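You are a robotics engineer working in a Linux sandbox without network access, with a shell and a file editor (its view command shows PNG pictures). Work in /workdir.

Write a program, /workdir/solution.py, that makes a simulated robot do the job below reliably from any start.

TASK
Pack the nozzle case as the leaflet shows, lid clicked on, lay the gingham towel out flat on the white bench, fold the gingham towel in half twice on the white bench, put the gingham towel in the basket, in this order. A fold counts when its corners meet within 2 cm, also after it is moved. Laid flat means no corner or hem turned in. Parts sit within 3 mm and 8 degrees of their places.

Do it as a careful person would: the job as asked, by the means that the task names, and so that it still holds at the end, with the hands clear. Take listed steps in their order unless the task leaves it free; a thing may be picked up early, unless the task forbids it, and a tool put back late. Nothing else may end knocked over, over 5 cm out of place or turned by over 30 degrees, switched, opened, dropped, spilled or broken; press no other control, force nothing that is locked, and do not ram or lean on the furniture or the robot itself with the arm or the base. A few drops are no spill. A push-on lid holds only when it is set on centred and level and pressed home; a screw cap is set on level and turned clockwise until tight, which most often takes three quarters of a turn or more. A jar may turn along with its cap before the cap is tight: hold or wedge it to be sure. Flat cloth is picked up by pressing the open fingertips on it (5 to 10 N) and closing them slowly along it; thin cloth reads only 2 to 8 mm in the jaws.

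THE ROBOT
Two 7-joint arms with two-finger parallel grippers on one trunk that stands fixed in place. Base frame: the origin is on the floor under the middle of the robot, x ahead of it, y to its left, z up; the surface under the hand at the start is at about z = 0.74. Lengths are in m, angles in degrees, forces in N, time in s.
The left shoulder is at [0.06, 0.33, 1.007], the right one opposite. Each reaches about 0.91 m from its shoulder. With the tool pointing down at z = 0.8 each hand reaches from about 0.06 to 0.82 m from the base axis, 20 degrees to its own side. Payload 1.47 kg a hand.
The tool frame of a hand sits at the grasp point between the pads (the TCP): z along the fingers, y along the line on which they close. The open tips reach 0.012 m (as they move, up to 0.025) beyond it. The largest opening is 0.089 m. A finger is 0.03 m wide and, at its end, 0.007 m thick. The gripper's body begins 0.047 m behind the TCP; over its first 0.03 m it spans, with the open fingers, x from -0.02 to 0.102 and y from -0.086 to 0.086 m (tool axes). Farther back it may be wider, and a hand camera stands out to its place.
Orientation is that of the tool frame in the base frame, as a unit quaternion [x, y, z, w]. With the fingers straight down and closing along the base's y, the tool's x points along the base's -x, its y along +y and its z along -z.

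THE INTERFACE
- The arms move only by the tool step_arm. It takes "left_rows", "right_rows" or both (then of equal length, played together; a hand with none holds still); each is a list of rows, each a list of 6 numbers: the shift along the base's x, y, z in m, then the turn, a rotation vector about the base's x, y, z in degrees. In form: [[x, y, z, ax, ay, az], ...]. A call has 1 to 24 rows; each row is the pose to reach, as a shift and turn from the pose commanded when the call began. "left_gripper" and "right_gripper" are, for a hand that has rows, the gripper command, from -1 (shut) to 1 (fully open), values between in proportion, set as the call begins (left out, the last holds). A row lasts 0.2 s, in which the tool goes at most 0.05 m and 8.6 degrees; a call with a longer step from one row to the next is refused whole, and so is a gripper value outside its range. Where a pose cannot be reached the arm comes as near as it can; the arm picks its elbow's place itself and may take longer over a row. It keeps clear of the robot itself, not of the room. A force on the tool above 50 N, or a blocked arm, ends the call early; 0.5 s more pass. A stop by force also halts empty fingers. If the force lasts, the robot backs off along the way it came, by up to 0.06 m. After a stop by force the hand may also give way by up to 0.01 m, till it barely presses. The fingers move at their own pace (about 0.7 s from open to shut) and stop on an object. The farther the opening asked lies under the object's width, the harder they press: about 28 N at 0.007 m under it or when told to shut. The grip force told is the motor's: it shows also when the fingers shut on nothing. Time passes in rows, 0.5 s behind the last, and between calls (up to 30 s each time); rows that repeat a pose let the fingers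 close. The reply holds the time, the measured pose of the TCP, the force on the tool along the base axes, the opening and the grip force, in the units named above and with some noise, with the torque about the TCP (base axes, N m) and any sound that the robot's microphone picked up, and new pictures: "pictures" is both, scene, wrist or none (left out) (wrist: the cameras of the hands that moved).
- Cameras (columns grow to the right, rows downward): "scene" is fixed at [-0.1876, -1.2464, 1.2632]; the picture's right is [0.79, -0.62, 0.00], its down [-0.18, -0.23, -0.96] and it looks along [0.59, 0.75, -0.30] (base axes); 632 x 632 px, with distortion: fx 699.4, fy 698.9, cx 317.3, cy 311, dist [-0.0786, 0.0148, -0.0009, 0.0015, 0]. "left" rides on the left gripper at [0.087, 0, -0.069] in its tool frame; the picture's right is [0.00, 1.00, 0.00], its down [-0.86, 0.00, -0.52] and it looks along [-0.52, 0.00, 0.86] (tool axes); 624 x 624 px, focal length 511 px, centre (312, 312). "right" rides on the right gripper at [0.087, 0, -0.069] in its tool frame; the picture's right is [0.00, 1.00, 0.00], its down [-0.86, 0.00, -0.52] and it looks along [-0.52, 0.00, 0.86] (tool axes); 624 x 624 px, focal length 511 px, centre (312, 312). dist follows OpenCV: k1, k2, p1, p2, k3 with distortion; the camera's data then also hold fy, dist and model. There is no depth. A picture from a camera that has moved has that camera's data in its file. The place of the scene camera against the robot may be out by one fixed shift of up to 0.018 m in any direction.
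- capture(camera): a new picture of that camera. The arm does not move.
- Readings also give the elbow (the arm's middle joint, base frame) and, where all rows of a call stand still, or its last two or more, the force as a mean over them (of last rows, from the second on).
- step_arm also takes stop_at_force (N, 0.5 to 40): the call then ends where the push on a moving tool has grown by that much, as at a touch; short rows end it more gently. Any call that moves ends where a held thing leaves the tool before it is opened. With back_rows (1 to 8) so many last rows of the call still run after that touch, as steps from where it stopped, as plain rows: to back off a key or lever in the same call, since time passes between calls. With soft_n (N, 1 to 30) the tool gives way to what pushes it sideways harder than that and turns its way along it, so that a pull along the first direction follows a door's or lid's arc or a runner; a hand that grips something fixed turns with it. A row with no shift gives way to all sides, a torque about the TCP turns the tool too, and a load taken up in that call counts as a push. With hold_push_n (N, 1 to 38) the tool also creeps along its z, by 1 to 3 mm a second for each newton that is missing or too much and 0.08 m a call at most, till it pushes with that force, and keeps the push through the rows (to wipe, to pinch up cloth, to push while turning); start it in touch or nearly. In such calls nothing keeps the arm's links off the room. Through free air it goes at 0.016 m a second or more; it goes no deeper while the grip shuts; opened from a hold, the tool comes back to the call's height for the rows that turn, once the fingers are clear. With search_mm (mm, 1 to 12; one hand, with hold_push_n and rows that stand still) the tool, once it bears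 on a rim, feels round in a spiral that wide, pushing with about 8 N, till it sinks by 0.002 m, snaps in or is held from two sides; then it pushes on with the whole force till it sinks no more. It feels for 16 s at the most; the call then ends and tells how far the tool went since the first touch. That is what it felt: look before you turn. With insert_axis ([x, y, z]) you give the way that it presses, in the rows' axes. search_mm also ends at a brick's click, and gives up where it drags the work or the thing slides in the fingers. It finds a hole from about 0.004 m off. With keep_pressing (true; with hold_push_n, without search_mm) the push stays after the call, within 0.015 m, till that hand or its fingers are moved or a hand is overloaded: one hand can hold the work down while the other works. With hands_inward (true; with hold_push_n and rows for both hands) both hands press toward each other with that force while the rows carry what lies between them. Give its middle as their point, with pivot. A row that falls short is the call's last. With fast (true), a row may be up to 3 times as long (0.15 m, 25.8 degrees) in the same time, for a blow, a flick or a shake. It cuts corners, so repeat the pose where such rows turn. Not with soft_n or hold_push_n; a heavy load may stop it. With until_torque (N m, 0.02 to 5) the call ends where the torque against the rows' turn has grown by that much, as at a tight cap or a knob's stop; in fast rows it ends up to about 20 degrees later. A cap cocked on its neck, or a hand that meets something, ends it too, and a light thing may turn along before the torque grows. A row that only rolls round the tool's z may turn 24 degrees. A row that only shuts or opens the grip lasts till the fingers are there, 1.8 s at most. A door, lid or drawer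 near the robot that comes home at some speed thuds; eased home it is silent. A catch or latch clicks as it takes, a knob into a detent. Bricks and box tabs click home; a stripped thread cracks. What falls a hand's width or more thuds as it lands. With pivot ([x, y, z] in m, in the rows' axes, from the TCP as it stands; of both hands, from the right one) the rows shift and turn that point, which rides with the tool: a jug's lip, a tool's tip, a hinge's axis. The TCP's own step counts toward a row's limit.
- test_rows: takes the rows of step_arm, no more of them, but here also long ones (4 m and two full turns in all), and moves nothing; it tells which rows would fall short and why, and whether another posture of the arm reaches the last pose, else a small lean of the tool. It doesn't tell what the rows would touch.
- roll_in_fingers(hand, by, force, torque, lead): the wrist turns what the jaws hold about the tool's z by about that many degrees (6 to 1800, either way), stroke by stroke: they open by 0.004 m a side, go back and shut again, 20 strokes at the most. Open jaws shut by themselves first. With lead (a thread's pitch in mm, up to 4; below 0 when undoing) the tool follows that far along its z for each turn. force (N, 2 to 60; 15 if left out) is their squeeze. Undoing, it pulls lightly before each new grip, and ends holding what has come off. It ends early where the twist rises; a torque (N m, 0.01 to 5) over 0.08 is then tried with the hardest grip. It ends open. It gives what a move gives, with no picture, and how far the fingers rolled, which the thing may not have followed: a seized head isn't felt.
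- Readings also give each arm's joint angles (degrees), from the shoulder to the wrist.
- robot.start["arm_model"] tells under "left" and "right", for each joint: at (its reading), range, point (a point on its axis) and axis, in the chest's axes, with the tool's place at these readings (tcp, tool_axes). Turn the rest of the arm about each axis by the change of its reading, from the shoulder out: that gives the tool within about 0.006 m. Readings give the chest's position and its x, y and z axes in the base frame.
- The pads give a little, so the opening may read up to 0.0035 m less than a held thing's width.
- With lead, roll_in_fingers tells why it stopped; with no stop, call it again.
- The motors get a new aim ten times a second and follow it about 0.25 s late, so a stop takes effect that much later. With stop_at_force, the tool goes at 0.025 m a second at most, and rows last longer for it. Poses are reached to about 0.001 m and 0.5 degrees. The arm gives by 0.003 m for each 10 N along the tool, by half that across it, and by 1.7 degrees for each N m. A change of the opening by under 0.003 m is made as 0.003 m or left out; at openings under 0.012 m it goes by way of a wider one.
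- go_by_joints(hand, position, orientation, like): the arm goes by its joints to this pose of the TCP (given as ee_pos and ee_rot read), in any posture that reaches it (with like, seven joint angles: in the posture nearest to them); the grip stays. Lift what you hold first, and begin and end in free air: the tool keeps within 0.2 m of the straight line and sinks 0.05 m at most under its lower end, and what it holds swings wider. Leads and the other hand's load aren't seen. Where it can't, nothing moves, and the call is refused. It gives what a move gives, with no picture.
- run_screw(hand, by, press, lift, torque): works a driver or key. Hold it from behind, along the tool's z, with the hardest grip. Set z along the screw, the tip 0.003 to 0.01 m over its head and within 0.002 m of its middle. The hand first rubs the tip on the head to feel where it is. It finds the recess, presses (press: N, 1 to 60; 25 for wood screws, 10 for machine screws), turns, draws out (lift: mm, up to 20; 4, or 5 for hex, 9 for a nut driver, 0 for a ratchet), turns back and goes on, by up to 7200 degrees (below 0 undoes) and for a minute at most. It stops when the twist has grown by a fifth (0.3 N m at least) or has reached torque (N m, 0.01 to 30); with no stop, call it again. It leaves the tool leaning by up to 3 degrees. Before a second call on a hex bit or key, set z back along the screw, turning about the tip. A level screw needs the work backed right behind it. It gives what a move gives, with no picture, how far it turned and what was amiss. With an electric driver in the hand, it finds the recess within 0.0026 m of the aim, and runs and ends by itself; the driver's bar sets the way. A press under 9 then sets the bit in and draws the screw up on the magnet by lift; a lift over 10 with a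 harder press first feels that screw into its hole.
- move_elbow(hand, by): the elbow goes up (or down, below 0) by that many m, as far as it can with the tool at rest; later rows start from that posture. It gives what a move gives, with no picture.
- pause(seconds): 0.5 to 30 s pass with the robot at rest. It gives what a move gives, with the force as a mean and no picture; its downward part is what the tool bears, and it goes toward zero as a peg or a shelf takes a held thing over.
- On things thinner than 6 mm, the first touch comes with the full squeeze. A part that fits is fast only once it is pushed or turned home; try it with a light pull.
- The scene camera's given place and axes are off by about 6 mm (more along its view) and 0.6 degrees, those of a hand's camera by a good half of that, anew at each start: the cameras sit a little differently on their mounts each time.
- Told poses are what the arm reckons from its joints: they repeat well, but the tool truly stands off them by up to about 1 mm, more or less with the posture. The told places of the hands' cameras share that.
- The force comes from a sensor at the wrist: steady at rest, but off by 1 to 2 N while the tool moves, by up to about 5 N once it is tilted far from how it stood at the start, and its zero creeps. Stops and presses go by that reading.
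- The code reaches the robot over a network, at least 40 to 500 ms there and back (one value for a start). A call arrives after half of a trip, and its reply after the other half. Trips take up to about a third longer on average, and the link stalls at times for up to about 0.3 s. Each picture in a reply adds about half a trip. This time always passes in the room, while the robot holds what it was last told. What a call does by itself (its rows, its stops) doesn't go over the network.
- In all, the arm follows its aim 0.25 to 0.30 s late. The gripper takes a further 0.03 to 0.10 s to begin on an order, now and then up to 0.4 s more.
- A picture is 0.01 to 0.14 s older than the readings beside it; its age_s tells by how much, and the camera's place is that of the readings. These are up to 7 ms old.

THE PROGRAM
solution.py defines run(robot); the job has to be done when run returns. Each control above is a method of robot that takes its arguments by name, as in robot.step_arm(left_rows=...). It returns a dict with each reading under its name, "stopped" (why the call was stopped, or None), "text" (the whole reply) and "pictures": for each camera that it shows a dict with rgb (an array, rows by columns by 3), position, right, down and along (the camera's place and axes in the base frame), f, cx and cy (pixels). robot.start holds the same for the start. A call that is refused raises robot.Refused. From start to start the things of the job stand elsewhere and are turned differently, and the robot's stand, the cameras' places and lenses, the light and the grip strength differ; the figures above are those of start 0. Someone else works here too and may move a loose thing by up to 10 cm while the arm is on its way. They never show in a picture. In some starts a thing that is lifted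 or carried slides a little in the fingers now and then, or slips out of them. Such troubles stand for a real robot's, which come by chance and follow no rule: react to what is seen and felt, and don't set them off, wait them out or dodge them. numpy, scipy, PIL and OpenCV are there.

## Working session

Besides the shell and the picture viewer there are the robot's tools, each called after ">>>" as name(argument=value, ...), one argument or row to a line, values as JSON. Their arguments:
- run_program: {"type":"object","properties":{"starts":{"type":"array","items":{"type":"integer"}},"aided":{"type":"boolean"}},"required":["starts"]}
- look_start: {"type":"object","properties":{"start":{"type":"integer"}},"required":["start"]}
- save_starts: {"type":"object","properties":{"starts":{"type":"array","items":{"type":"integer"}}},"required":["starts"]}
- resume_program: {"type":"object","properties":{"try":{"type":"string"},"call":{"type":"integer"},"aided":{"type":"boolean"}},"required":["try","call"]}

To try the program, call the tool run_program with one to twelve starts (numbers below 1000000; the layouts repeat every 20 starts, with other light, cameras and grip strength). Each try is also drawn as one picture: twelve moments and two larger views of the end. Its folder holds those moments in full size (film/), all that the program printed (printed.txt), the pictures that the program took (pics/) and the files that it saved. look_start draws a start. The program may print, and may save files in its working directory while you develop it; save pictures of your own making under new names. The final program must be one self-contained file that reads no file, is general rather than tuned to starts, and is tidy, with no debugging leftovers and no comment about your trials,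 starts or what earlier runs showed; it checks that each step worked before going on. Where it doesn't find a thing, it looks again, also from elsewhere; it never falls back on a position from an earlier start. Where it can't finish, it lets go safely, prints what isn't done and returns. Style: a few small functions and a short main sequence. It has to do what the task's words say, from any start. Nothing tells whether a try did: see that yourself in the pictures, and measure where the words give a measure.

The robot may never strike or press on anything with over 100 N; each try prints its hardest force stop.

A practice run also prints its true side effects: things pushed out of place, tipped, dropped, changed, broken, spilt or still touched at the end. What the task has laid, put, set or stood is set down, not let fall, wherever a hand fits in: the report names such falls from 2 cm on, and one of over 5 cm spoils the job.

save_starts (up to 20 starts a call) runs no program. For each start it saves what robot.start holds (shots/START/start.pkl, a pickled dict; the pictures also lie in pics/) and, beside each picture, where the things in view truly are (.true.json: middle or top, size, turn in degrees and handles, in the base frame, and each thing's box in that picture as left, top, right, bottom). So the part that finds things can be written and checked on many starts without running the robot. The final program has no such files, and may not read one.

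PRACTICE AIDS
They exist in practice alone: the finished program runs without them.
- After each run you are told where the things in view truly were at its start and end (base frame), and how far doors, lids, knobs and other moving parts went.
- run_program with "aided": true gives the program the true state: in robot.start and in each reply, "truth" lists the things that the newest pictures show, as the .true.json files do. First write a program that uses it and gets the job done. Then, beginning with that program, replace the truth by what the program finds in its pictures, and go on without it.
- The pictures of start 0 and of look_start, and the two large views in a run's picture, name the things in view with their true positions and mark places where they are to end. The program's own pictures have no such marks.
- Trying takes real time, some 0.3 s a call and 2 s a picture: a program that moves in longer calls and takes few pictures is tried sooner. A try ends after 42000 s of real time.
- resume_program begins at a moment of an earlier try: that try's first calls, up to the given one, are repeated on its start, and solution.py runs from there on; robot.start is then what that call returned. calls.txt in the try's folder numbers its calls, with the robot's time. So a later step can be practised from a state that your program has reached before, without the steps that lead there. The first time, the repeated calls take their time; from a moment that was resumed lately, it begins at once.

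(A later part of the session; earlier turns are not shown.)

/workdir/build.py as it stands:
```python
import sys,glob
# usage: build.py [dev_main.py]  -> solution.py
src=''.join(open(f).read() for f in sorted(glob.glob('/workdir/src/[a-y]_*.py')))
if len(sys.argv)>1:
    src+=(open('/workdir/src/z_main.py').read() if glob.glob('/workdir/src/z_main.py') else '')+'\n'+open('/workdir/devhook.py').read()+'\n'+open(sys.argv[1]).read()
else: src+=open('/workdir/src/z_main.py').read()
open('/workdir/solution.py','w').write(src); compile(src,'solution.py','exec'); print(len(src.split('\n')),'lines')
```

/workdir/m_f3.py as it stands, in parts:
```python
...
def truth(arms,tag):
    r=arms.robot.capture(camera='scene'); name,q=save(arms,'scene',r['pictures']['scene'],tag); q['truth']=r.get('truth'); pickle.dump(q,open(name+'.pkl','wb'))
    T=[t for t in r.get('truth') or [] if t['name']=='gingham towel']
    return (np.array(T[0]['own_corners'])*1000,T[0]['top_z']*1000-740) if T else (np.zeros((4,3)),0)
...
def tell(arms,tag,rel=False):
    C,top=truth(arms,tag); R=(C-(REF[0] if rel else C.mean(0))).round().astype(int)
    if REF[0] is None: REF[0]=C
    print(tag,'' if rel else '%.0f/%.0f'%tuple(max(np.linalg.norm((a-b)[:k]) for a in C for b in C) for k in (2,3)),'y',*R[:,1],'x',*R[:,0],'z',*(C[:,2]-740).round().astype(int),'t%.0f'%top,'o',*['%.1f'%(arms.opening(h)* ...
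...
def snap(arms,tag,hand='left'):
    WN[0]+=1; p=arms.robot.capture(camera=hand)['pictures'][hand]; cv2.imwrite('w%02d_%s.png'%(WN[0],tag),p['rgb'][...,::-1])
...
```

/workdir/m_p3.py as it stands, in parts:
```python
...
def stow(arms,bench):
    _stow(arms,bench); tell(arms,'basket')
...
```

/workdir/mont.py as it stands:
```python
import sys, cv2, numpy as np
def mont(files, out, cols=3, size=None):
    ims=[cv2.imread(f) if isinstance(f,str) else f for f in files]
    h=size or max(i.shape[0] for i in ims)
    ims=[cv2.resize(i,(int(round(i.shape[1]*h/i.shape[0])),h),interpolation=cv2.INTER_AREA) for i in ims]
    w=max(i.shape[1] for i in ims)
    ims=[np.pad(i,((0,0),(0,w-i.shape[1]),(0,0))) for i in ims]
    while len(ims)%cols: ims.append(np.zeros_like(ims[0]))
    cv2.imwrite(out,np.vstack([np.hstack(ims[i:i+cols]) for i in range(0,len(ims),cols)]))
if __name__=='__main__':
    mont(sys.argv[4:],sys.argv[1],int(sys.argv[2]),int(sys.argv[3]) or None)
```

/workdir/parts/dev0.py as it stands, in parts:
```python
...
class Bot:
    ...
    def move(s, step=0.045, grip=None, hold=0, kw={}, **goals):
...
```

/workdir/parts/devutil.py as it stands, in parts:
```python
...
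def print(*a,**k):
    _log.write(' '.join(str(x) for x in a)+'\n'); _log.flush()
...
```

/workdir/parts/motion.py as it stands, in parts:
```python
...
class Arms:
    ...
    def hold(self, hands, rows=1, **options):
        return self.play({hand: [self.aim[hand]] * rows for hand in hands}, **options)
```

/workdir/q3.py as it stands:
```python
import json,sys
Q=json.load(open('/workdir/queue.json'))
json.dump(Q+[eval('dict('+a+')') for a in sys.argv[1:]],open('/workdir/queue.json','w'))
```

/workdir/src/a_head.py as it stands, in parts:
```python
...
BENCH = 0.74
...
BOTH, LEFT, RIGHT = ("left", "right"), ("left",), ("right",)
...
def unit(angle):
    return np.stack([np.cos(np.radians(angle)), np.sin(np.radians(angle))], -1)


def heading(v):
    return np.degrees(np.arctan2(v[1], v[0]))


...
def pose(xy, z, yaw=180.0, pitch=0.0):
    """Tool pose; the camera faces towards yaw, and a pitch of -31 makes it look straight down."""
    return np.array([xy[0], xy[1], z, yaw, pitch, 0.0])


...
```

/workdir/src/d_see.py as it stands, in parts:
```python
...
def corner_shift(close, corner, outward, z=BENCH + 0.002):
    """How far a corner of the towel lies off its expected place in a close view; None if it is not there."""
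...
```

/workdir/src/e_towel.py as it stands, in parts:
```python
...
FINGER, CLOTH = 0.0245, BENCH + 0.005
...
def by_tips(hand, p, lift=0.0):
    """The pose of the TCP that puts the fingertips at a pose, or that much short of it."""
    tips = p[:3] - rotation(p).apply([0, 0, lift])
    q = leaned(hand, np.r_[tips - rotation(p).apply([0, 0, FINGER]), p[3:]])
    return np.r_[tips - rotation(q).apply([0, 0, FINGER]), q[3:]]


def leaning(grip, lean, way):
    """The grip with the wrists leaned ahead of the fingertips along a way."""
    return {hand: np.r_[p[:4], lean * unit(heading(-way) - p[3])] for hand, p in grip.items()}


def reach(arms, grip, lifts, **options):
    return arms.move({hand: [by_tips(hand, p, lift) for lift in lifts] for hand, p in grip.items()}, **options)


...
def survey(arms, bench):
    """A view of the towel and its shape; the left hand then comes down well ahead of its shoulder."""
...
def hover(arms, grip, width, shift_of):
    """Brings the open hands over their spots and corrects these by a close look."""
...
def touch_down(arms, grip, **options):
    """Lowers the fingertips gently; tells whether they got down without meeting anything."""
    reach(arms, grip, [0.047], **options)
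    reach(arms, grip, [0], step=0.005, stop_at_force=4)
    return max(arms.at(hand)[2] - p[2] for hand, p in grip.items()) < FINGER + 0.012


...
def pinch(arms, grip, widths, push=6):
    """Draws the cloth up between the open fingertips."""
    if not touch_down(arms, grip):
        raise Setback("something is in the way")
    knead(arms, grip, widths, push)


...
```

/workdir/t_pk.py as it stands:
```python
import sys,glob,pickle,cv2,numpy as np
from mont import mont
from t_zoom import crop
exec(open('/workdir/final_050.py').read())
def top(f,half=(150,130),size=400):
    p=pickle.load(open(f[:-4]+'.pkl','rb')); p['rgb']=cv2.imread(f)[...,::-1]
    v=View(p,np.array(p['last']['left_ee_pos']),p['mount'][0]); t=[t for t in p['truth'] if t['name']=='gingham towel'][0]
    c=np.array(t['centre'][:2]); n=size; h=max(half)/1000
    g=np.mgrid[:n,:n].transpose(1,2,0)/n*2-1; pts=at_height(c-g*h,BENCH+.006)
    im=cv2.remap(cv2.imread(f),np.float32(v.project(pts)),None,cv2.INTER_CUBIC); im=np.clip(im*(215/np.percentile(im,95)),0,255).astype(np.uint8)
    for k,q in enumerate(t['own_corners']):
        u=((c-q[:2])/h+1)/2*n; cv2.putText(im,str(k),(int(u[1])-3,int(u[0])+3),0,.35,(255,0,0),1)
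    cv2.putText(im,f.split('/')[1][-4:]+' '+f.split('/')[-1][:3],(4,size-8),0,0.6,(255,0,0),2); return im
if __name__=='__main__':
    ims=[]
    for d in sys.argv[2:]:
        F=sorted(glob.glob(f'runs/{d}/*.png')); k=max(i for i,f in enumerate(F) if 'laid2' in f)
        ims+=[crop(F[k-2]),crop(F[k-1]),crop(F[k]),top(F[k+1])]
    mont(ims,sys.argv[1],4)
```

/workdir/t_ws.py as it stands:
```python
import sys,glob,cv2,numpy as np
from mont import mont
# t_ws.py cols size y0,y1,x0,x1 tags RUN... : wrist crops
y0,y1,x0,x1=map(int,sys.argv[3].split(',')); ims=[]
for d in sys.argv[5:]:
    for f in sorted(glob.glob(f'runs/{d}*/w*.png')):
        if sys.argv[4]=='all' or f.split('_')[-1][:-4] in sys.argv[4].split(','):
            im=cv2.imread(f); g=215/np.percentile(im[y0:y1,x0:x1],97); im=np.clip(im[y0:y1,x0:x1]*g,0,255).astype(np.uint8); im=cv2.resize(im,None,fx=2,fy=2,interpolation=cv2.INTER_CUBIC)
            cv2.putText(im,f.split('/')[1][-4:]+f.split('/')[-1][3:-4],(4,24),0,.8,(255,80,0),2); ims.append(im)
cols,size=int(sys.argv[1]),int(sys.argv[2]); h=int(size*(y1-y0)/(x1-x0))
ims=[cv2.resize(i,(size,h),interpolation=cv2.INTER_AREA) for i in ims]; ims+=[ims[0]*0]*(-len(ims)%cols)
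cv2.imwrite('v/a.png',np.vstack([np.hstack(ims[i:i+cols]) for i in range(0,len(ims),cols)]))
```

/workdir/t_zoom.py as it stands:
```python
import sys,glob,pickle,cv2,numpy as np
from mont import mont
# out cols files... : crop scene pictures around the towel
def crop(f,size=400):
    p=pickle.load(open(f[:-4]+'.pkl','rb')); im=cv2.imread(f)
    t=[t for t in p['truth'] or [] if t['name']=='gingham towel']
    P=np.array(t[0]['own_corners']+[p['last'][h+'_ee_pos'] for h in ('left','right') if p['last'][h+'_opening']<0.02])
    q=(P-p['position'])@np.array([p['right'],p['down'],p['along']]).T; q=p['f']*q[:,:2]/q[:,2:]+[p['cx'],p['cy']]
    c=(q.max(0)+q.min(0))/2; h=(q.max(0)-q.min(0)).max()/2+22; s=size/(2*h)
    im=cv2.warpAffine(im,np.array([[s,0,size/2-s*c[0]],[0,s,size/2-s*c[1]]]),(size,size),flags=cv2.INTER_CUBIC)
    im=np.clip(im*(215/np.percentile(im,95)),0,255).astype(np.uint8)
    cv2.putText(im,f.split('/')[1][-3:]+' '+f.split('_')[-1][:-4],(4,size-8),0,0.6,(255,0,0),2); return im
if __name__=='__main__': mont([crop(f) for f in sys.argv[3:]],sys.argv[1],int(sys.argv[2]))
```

View /workdir/v/a.png

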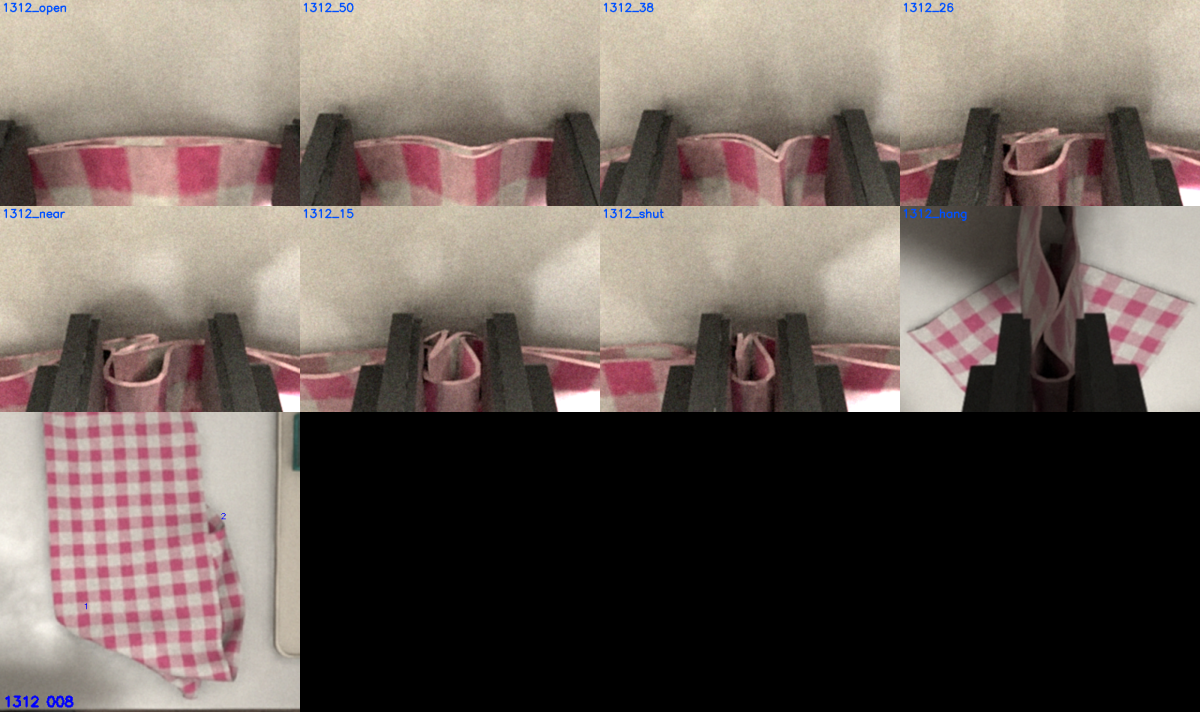

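```bash
cd /workdir && cp f3var.py f3var_tent.py
cat > f3var.py <<'E'
def experiment(arms,bench,v):
    view,shape=survey(arms,bench); tell(arms,'once')
    N,NR,CR,C=shape.corners; turn=heading(C-N); ex,ey=unit(turn),unit(turn+90)
    X,Y='left','right'; th,ph=np.radians(v.get('th',40)),v.get('ph',25); L=v.get('L',.222); e=v.get('e',.022)
    near={X:pose(N+.012*ex-.012*ey,CLOTH,turn)}
    arms.move({X:pose(N+[0,.05],.92,turn)},width=.04)
    hover(arms,near,.04,lambda h,w: corner_shift(w,N,turn+135,BENCH+.008))
    pinch(arms,near,(.028,.016,0)); tell(arms,'near')
    d=unit(turn+ph)
    near[X]=pose(C-L*np.cos(th)*d,BENCH+L*np.sin(th)-.005,turn+ph,v.get('xp',-10))
    reach(arms,near,[0],step=.03); tell(arms,'raised')
    far={Y:pose(C-e*d,CLOTH,180+turn+ph)}
    arms.move({Y:by_tips(Y,far[Y]+[0,-.12,.1,0,0,0])},width=.06)
    reach(arms,far,[.07]); snap(arms,'over',Y)
    T,_=truth(arms,'x'); C2=T[:2,:2].mean(0)/1000; print('corner moved',np.round((C2-C)*1000)); far[Y][:2]+=C2-C
    touch_down(arms,far); snap(arms,'down',Y)
    for w in (.04,.02,0):
        reach(arms,far,[0],width=w,rest=w==0); snap(arms,'%.0f'%(w*1000),Y)
    tell(arms,'shut')
    T,_=truth(arms,'x'); sh=T[2:,:2].mean(0)/1000-CR; print('target moved',np.round(sh*1000))
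    end={Y:pose(CR+sh-.0195*ex+.011*ey,BENCH+.012,180+turn),X:pose(NR+sh+.014*ex+.02*ey,BENCH+.012,turn)}
    def at(back,up,lean):
        g={h:p+np.r_[back*ey,up,0,0,0] for h,p in end.items()}; g[Y]=leaning(g,lean,-ey)[Y]; return g
    reach(arms,at(.17,.095,0),[0],step=.025); tell(arms,'top'); snap(arms,'top',Y)
    reach(arms,at(.05,.05,v.get('lean',40)),[0],step=.025); snap(arms,'come',Y)
    g=at(0,0,v.get('lean',40)); reach(arms,g,[0],step=.015); tell(arms,'placed'); snap(arms,'placed',Y); snap(arms,'placedX',X)
    arms.hold(BOTH,rows=2,width=.02); snap(arms,'open',Y); snap(arms,'openX',X)
    reach(arms,at(-.04,.002,v.get('lean',40)),[0],step=.012); snap(arms,'swept',Y); snap(arms,'sweptX',X)
    reach(arms,at(-.04,.1,0),[0]); tell(arms,'laid')
    arms.move({Y:pose((.5,-.3),.92),X:pose((.45,.2),.95,turn)})
    if v.get('stow'): stow(arms,bench); tell(arms,'basket')
    else: survey(arms,bench)
E
cat > t_wb.sh <<'E'
# t_wb.sh RUN tags : wrist strip + scene crops
python3 t_ws.py 5 240 ${3:-200,500,112,512} ${4:-all} $1 && cp v/a.png v/b.png && python3 - $1 $2 <<'P'
import sys,glob,cv2,numpy as np
from t_zoom import crop
from t_pk import top
d=glob.glob(f'runs/{sys.argv[1]}*')[0]
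ims=[crop(f) for f in sorted(glob.glob(d+'/0*_scene_*.png')) if f.split('_')[-1][:-4] in sys.argv[2].split(',')]
try: ims.append(top(sorted(glob.glob(d+'/0*_left_*.png'))[-1]))
except Exception as e: print(e)
ims=[cv2.resize(i,(240,240),interpolation=cv2.INTER_AREA) for i in ims]; ims+=[ims[0]*0]*(-len(ims)%5)
cv2.imwrite('v/a.png',np.vstack([cv2.imread('v/b.png')]+[np.hstack(ims[i:i+5]) for i in range(0,len(ims),5)]))
P
E
python3 build.py m_f3.py && python3 q3.py "bench=(.35,.0115,.255)"
```

```text
1155 lines
```

>>> resume_program(
  try="060_start1312",
  call=319,
  aided=true,
)

```text
start 1312: the program ran to its end; ended at 548 s after 20 calls; force stops 0; side effects: nz towel is still touched; picture: runs/075_start1312/film.png
truly, at the start (base frame, m): nozzle case middle [0.605, -0.347, 0.76], turned -91.0 degrees; large piping nozzle middle [0.521, -0.281, 0.764], turned -91.0 degrees; large piping nozzle middle [0.455, -0.323, 0.764], turned -91.0 degrees; large piping nozzle middle [0.52, -0.367, 0.764], turned -91.0 degrees; large piping nozzle middle [0.454, -0.409, 0.764], turned -91.0 degrees; small piping nozzle middle [0.456, -0.28, 0.759], turned -91.0 degrees; small piping nozzle middle [0.52, -0.324, 0.759], turned -91.0 degrees; small piping nozzle middle [0.455, -0.366, 0.759], turned -91.0 degrees; small piping nozzle middle [0.519, -0.41, 0.759], turned -91.0 degrees; nozzle case lid middle [0.69, -0.348, 0.769], turned -91.0 degrees; gingham towel middle [0.554, -0.027, 0.762], its own corners [[0.541, -0.003, 0.741], [0.623, -0.15, 0.745], [0.474, -0.132, 0.741], [0.517, 0.143, 0.761]], 21% lying open; white bench top [0.696, -0.005, 0.74], turned -90.0 degrees; basket top [0.534, 0.402, 0.745], turned -83.0 degrees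; draining tray middle [0.565, -0.346, 0.744], turned -91.0 degrees
truly, at the end (base frame, m): nozzle case middle [0.612, -0.346, 0.76], turned -92.0 degrees; large piping nozzle middle [0.625, -0.291, 0.776], turned -92.0 degrees; large piping nozzle middle [0.623, -0.366, 0.776], turned -89.0 degrees; large piping nozzle middle [0.624, -0.327, 0.776], turned -90.0 degrees; large piping nozzle middle [0.622, -0.401, 0.776], turned -89.0 degrees; small piping nozzle middle [0.597, -0.364, 0.771], turned -89.0 degrees; small piping nozzle middle [0.598, -0.327, 0.771], turned -89.0 degrees; small piping nozzle middle [0.596, -0.4, 0.771], turned -100.0 degrees; small piping nozzle middle [0.6, -0.29, 0.771], turned -91.0 degrees; nozzle case lid middle [0.612, -0.346, 0.776], turned -92.0 degrees; gingham towel middle [0.524, -0.002, 0.767], its own corners [[0.632, 0.157, 0.745], [0.629, 0.159, 0.741], [0.612, -0.158, 0.741], [0.615, -0.158, 0.747]], 39% lying open; white bench top [0.696, -0.005, 0.74], turned -90.0 degrees; nozzle leaflet middle [0.863, -0.004, 0.873], turned -85.0 degrees; basket middle [0.534, 0.402, 0.762], turned -83.0 degrees; purple t-shirt middle [0.871, 0.435, 0.776], its own corners (two of the hem, then the upper outer ends) [[0.876, 0.355, 0.745], [0.869, 0.428, 0.745], [0.972, 0.481, 0.745], [0.794, 0.382, 0.745]], the middle of its top edge [0.898, 0.518, 0.749], 20% lying open; washing tub middle [0.882, 0.431, 0.782], turned -1.0 degrees
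{'bench': [0.35, 0.0115, 0.255]}
once 315/315 y 156 158 -157 -157 x 4 3 -5 -3 z 2 1 1 7 t12 o 88.8 88.8
near 318/318 y 157 159 -158 -158 x 9 8 -10 -8 z 2 1 1 6 t17 o 7.3 88.8
raised 317/317 y 157 159 -158 -158 x 10 7 -10 -7 z 5 1 1 7 t150 o 7.3 88.8
SETBACK a pose was out of reach
```

```bash
cd /workdir && sh t_wb.sh 075 raised,shut,top,placed
```

```text
Traceback (most recent call last):
  File "/workdir/t_ws.py", line 11, in <module>
    ims=[cv2.resize(i,(size,h),interpolation=cv2.INTER_AREA) for i in ims]; ims+=[ims[0]*0]*(-len(ims)%cols)
                                                                                  ~~~^^^
IndexError: list index out of range
```

View /workdir/v/a.png

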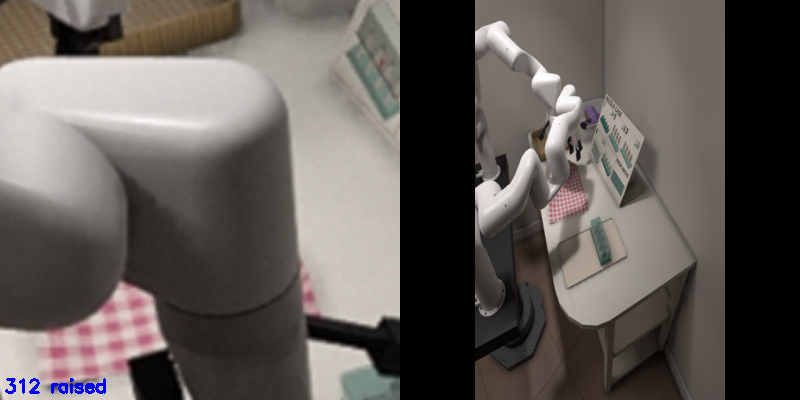

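```bash
cd /workdir && tail -6 runs/075_start1312/log.txt | cut -c1-220; tail -3 runs/075_start1312/calls.txt | cut -c1-300; ls runs/075_start1312/film | tail -3; python3 - <<'E'
import cv2,glob,numpy as np
from t_zoom import crop
a=crop(glob.glob('runs/075_start1312/*raised.png')[0],400)
b=cv2.resize(cv2.imread(sorted(glob.glob('runs/075_start1312/film/*'))[-1]),(400,400),interpolation=cv2.INTER_AREA)
cv2.imwrite('v/a.png',np.hstack([a,b]))
E
```

```text
    532.9 l[0.4093, 0.139, 0.766]y-2 F[0.0, -1.2, 6.6] o28.4 e[0.15, 0.29, 1.29] w0.028 {'hold_push_n': 6} 
    534.1 l[0.4093, 0.14, 0.7664]y-2 F[1.0, -0.8, 5.4] o15.7 e[0.15, 0.29, 1.29] w0.016 {'hold_push_n': 6} 
    539.9 l[0.4095, 0.1401, 0.7662]y-2 F[0.1, 0.3, 5.4] o7.3 e[0.15, 0.29, 1.29] w0.000 {'hold_push_n': 6} 
    541.9 l[0.484, 0.0839, 0.8983]y24 F[0.4, 0.2, 0.0] o7.3 e[0.17, 0.28, 1.28]   
    544.9 r[0.6192, 0.0194, 0.8705]y204 F[0.3, -0.3, 0.5] o59.7 e[0.26, -0.2, 1.18] w0.060  
    547.5 r[0.6162, 0.0883, 0.8514]y204 F[-0.2, 0.4, -0.1] o59.7 e[0.34, -0.26, 1.07]   
337 542.0 s capture
338 544.9 s step_arm
339 547.5 s step_arm
09_542s.png
10_548s.png
11_548s.png
```

View /workdir/v/a.png

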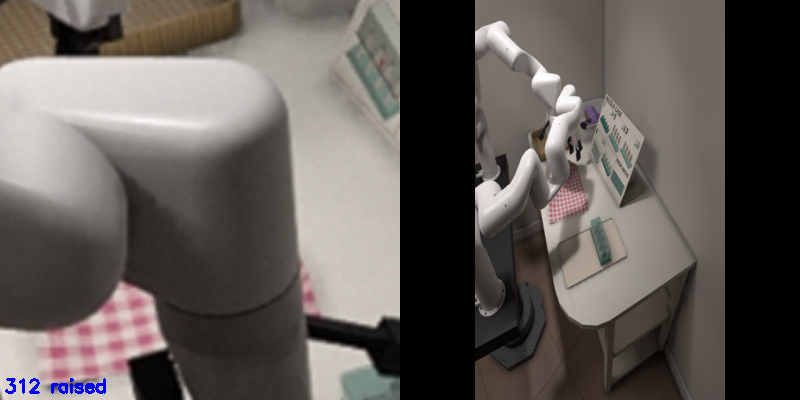

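```bash
cd /workdir && cat src/a_head.py src/b_arms.py && cat f3var.py m_f3.py q3.py
```

```text
"""Packs the nozzle case, then spreads the gingham towel, folds it twice and lays it in the basket."""
from collections import namedtuple
from contextlib import suppress
from itertools import product

import cv2
import numpy as np
from scipy.ndimage import map_coordinates
from scipy.spatial.transform import Rotation

BENCH = 0.74
WIDE = 0.089
BOTH, LEFT, RIGHT = ("left", "right"), ("left",), ("right",)
SHOULDER = {"left": np.array([0.06, 0.33, 1.007]), "right": np.array([0.06, -0.33, 1.007])}
MOUNT = np.array([0.0, -0.0388, -0.104])


class Setback(Exception):
    """A step did not go as planned; the caller looks again and tries anew."""


# ---------------------------------------------------------------- geometry

def unit(angle):
    return np.stack([np.cos(np.radians(angle)), np.sin(np.radians(angle))], -1)


def heading(v):
    return np.degrees(np.arctan2(v[1], v[0]))


def wrap(angle, about=0.0, period=360.0):
    return about + (angle - about + period / 2) % period - period / 2


def at_height(xy, z):
    return np.concatenate([xy, np.broadcast_to(z, np.shape(xy)[:-1])[..., None]], -1)


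def pose(xy, z, yaw=180.0, pitch=0.0):
    """Tool pose; the camera faces towards yaw, and a pitch of -31 makes it look straight down."""
    return np.array([xy[0], xy[1], z, yaw, pitch, 0.0])


def rotation(p):
    return Rotation.from_euler("ZYX", [p[3], -p[4], p[5]], degrees=True) * Rotation.from_quat([0, 1, 0, 0])


def strain(hand, p, elbow_limit=1.0):
    """1 where a pose is too far out, -1 where it folds the arm up or puts its elbow too far left, else 0."""
    along = rotation(p).apply([0, 0, 1])
    wrist = p[:3] - 0.247 * along - SHOULDER[hand]
    if np.hypot(wrist @ along, np.linalg.norm(np.cross(wrist, along)) - 0.076) > (0.64 if p[2] < 0.8 else 0.63):
        return 1
    out = np.linalg.norm(wrist[:2])
    span = np.hypot(out - 0.076, wrist[2])
    upper_arm = np.arctan2(wrist[2], out - 0.076) + np.arccos(np.clip((span - 0.035 / span) / 0.594, -1, 1))
    elbow = SHOULDER[hand][1] + 0.297 * np.cos(upper_arm) * wrist[1] / out
    return -int(p[2] > 0.9 and out < 0.26 or 0.82 < p[2] < 1.15 and elbow > elbow_limit)


def leaned(hand, p, elbow_limit=1.0):
    """The pose with the tool leaned as far as the arm needs to reach it."""
    way, out = strain(hand, p, elbow_limit), heading(p[:2] - SHOULDER[hand][:2])
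    for lean in range(0, 50, 2):
        q = p + np.r_[0, 0, 0, 0, way * lean * unit(out - p[3])]
        if strain(hand, q, elbow_limit) * way <= 0:
            break
    return q


def overhead(hand, xy, z):
    """The pose in which the hand's camera looks at a point of the bench from this height, straight down if it can."""
    for slant in range(0, 32, 3):
        p = pose(np.add(xy, [(z - BENCH) * np.tan(np.radians(slant)), 0]), z, 180, slant - 31)
        p[:3] -= rotation(p).apply([0.087, 0, -0.069])
        if strain(hand, p) >= 0:
            break
    return p


def search(score, guess, span, steps=7, rounds=5):
    """Coarse-to-fine grid search; returns the best parameters and their score."""
    grid = np.array(list(product(np.linspace(-1, 1, steps), repeat=len(guess))))
    for level in range(rounds):
        tries = guess + grid * span * (2.5 / steps) ** level
        scores = score(tries)
        guess = tries[np.argmax(scores)]
    return guess, scores.max()


# ---------------------------------------------------------------- cameras and arms

class View:
    """One picture of a hand camera, which stands off the TCP by mount (in the camera's axes)."""

    def __init__(self, picture, tcp, mount):
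        self.rgb = picture["rgb"].astype(np.float32)
        self.grey = self.rgb.mean(2)
        self.axes = np.array([picture["right"], picture["down"], picture["along"]])
        self.position = tcp + mount @ self.axes
        self.f, self.centre = picture["f"], np.array([picture["cx"], picture["cy"]]) - 0.5

    def project(self, points):
        local = (points - self.position) @ self.axes.T
        return self.f * local[..., :2] / np.maximum(local[..., 2:], 1e-3) + self.centre

    def sees(self, points, margin=0):
        return np.all(np.abs(self.project(points) - self.centre) < self.centre - margin, -1)

    def sample(self, image, points):
        pixels = self.project(points)
        return map_coordinates(image, [pixels[..., 1], pixels[..., 0]], order=1, mode="nearest")

    def on_plane(self, pixels, z):
        rays = at_height((pixels - self.centre) / self.f, 1.0) @ self.axes
        return self.position[:2] + rays[..., :2] * (z - self.position[2]) / np.minimum(rays[..., 2:], -1e-3)


def fit_mount(picture, tcp, turn):
    """Where the hand's camera really sits, from the outline of the wide open fingers."""
    view, along = View(picture, tcp, MOUNT), np.linspace(0.15, 0.9, 12)[:, None]
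    edge = np.array([-0.015, 0.045, 0.012]) + np.vstack([along * [0.03, 0, 0], along * [0, 0, -0.012]])
    edge = np.vstack([edge, edge * [1, -1, 1]])
    outward = np.tile(np.repeat([[0, 0, 1.0], [-1, 0, 0]], 12, 0), (2, 1))
    points = np.array([tcp + turn.apply(edge + outward * d / 1000) for d in (0.4, 1.2, 4, -0.4, -1.2, -4)])
    dark = np.median(view.sample(view.grey, tcp + turn.apply(edge * [0.3, 1, 0])))
    light = np.clip((view.grey - dark) / (dark + 30), 0.2, 1.2)

    def score(mounts):
        values = view.sample(light, points - ((mounts - MOUNT) @ view.axes)[:, None, None])
        return (values[:, :3] - values[:, 3:]).mean((1, 2))
    return search(score, MOUNT, np.array([0.008, 0.008, 0.014]), steps=9)


class Arms:
    """Absolute poses and calibrated pictures on top of the robot's relative rows."""

    def __init__(self, robot):
        self.robot, self.last = robot, robot.start
        self.yaw = {"left": 180 + self.last["left_joint angles"][6], "right": 180 - self.last["right_joint angles"][6]}
        self.mount = {hand: (MOUNT, 0.0) for hand in BOTH}
        self.elbow_limit = 0.385
        for hand in BOTH:
            if hand in self.last["pictures"]:
                self.view(hand)

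    def at(self, hand):
        turn = Rotation.from_quat(self.last[hand + "_ee_rot"]) * Rotation.from_quat([0, 1, 0, 0]).inv()
        yaw, pitch, roll = turn.as_euler("ZYX", degrees=True)
        return np.r_[self.last[hand + "_ee_pos"], wrap(yaw, self.yaw[hand]), -pitch, roll]

    def opening(self, hand):
        return self.last[hand + "_opening"]

    def view(self, hand):
        picture, here = self.last["pictures"][hand], self.at(hand)
        if self.opening(hand) > WIDE - 0.001 and self.mount[hand][1] < 0.9:
            self.mount[hand] = max(self.mount[hand], fit_mount(picture, here[:3], rotation(here)), key=lambda m: m[1])
        return View(picture, here[:3], self.mount[hand][0])

    def look(self, hand):
        self.hold([hand], pictures="wrist")
        return self.view(hand)

    def play(self, rows, width=None, **options):
        """Plays equally long lists of poses; tells whether a touch that was asked for ended them."""
        for first in range(0, len(next(iter(rows.values()))), 24):
            call = dict(options)
            for hand, poses in rows.items():
                here, part = self.at(hand), poses[first:first + 24]
                call[hand + "_rows"] = [
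                    np.r_[p[:3] - here[:3], (rotation(p) * rotation(here).inv()).as_rotvec(degrees=True)].tolist()
                    for p in part]
                if width is not None:
                    call[hand + "_gripper"] = float(np.clip(2 * width / WIDE - 1, -1, 1))
            self.last = self.robot.step_arm(**call)
            self.yaw.update({hand: self.at(hand)[3] for hand in rows})
            stop = self.last["stopped"]
            if stop and "stop_at_force" in options and "changed by" in stop:
                return True
            if stop and not ("hold_push_n" in options and "held thing" in stop):
                raise Setback(stop)
            off = max(np.linalg.norm(self.at(h)[:3] - poses[first:first + 24][-1][:3]) for h, poses in rows.items())
            if off > 0.015 and "hold_push_n" not in options:
                raise Setback("a pose was out of reach")
        return False

    def raise_elbow(self):
        """Brings the left elbow back over its arm, where it is clear of the wall."""
        if abs(self.last["left_joint angles"][2]) > 20:
            self.last = self.robot.move_elbow(hand="left", by=0.2)

    def unwind(self, hand):
        """Takes the twist out of an upper arm that has wound itself up; for a hand in free air at a yaw of 180."""
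        joints, here = self.last[hand + "_joint angles"], self.at(hand)
        if abs(joints[2]) > 40:
            swing = float(wrap(joints[0] + joints[2]))
            with suppress(self.robot.Refused):
                self.last = self.robot.go_by_joints(hand=hand, position=here[:3].tolist(),
                                                    orientation=rotation(here).as_quat().tolist(),
                                                    like=[swing, -15, 0, joints[3], 0, joints[5], swing])

    def move(self, paths, step=0.048, rest=0, **options):
        """Moves one or both hands in straight lines through a pose or a list of poses."""
        if "left" in paths and self.last["left_elbow"][1] > 0.385:
            self.raise_elbow()
        ways = {hand: [self.at(hand)] + [leaned(hand, p, self.elbow_limit) for p in np.atleast_2d(path)]
                for hand, path in paths.items()}
        rows = {hand: [] for hand in ways}
        for leg in range(1, len(next(iter(ways.values())))):
            spans = [way[leg] - way[leg - 1] for way in ways.values()]
            count = max(max(np.linalg.norm(s[:3]) / step, np.linalg.norm(s[3:]) / 7.0) for s in spans)
            for hand, way in ways.items():
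                rows[hand] += list(np.linspace(way[leg - 1], way[leg], max(int(np.ceil(count)), 1) + 1)[1:])
        return self.play({hand: r + r[-1:] * rest for hand, r in rows.items()}, **options)

    def rise(self, hands, by, **options):
        return self.move({hand: self.at(hand) + [0, 0, by, 0, 0, 0] for hand in hands}, **options)

    def hold(self, hands, rows=1, **options):
        return self.play({hand: [self.at(hand)] * rows for hand in hands}, **options)


def experiment(arms,bench,v):
    view,shape=survey(arms,bench); tell(arms,'once')
    N,NR,CR,C=shape.corners; turn=heading(C-N); ex,ey=unit(turn),unit(turn+90)
    X,Y='left','right'; th,ph=np.radians(v.get('th',40)),v.get('ph',25); L=v.get('L',.222); e=v.get('e',.022)
    near={X:pose(N+.012*ex-.012*ey,CLOTH,turn)}
    arms.move({X:pose(N+[0,.05],.92,turn)},width=.04)
    hover(arms,near,.04,lambda h,w: corner_shift(w,N,turn+135,BENCH+.008))
    pinch(arms,near,(.028,.016,0)); tell(arms,'near')
    d=unit(turn+ph)
    near[X]=pose(C-L*np.cos(th)*d,BENCH+L*np.sin(th)-.005,turn+ph,v.get('xp',-10))
    reach(arms,near,[0],step=.03); tell(arms,'raised')
    far={Y:pose(C-e*d,CLOTH,180+turn+ph)}
    arms.move({Y:by_tips(Y,far[Y]+[0,-.12,.1,0,0,0])},width=.06)
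    reach(arms,far,[.07]); snap(arms,'over',Y)
    T,_=truth(arms,'x'); C2=T[:2,:2].mean(0)/1000; print('corner moved',np.round((C2-C)*1000)); far[Y][:2]+=C2-C
    touch_down(arms,far); snap(arms,'down',Y)
    for w in (.04,.02,0):
        reach(arms,far,[0],width=w,rest=w==0); snap(arms,'%.0f'%(w*1000),Y)
    tell(arms,'shut')
    T,_=truth(arms,'x'); sh=T[2:,:2].mean(0)/1000-CR; print('target moved',np.round(sh*1000))
    end={Y:pose(CR+sh-.0195*ex+.011*ey,BENCH+.012,180+turn),X:pose(NR+sh+.014*ex+.02*ey,BENCH+.012,turn)}
    def at(back,up,lean):
        g={h:p+np.r_[back*ey,up,0,0,0] for h,p in end.items()}; g[Y]=leaning(g,lean,-ey)[Y]; return g
    reach(arms,at(.17,.095,0),[0],step=.025); tell(arms,'top'); snap(arms,'top',Y)
    reach(arms,at(.05,.05,v.get('lean',40)),[0],step=.025); snap(arms,'come',Y)
    g=at(0,0,v.get('lean',40)); reach(arms,g,[0],step=.015); tell(arms,'placed'); snap(arms,'placed',Y); snap(arms,'placedX',X)
    arms.hold(BOTH,rows=2,width=.02); snap(arms,'open',Y); snap(arms,'openX',X)
    reach(arms,at(-.04,.002,v.get('lean',40)),[0],step=.012); snap(arms,'swept',Y); snap(arms,'sweptX',X)
    reach(arms,at(-.04,.1,0),[0]); tell(arms,'laid')
    arms.move({Y:pose((.5,-.3),.92),X:pose((.45,.2),.95,turn)})
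    if v.get('stow'): stow(arms,bench); tell(arms,'basket')
    else: survey(arms,bench)
import json
def truth(arms,tag):
    r=arms.robot.capture(camera='scene'); name,q=save(arms,'scene',r['pictures']['scene'],tag); q['truth']=r.get('truth'); pickle.dump(q,open(name+'.pkl','wb'))
    T=[t for t in r.get('truth') or [] if t['name']=='gingham towel']
    return (np.array(T[0]['own_corners'])*1000,T[0]['top_z']*1000-740) if T else (np.zeros((4,3)),0)
REF=[None]
def tell(arms,tag,rel=False):
    C,top=truth(arms,tag); R=(C-(REF[0] if rel else C.mean(0))).round().astype(int)
    if REF[0] is None: REF[0]=C
    print(tag,'' if rel else '%.0f/%.0f'%tuple(max(np.linalg.norm((a-b)[:k]) for a in C for b in C) for k in (2,3)),'y',*R[:,1],'x',*R[:,0],'z',*(C[:,2]-740).round().astype(int),'t%.0f'%top,'o',*['%.1f'%(arms.opening(h)*1000) for h in BOTH])
trace('weave_shift')
WN=[0]
def snap(arms,tag,hand='left'):
    WN[0]+=1; p=arms.robot.capture(camera=hand)['pictures'][hand]; cv2.imwrite('w%02d_%s.png'%(WN[0],tag),p['rgb'][...,::-1])
exec(open('/workdir/f3var.py').read())
def run(robot):
    Q=json.load(open('/workdir/queue.json')); v=Q.pop(0); json.dump(Q,open('/workdir/queue.json','w')); print(v)
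    arms=Arms(robot); arms.yaw={'left':180,'right':180}
    class R: start=pickle.load(open(f'/workdir/shots/{START}/start.pkl','rb'))
    arms.mount={h:(m[0],1) for h,m in Arms(R).mount.items()}
    bench=Bench(*v['bench']) if 'bench' in v else None
    if bench is None:
        bench=find_bench(arms); print('bench',*['%.4f'%x for x in bench])
    arms.elbow_limit=bench.middle+bench.half+BASKET[0]-.06
    try: experiment(arms,bench,v)
    except Setback as e: print('SETBACK',e)
import json,sys
Q=json.load(open('/workdir/queue.json'))
json.dump(Q+[eval('dict('+a+')') for a in sys.argv[1:]],open('/workdir/queue.json','w'))
```

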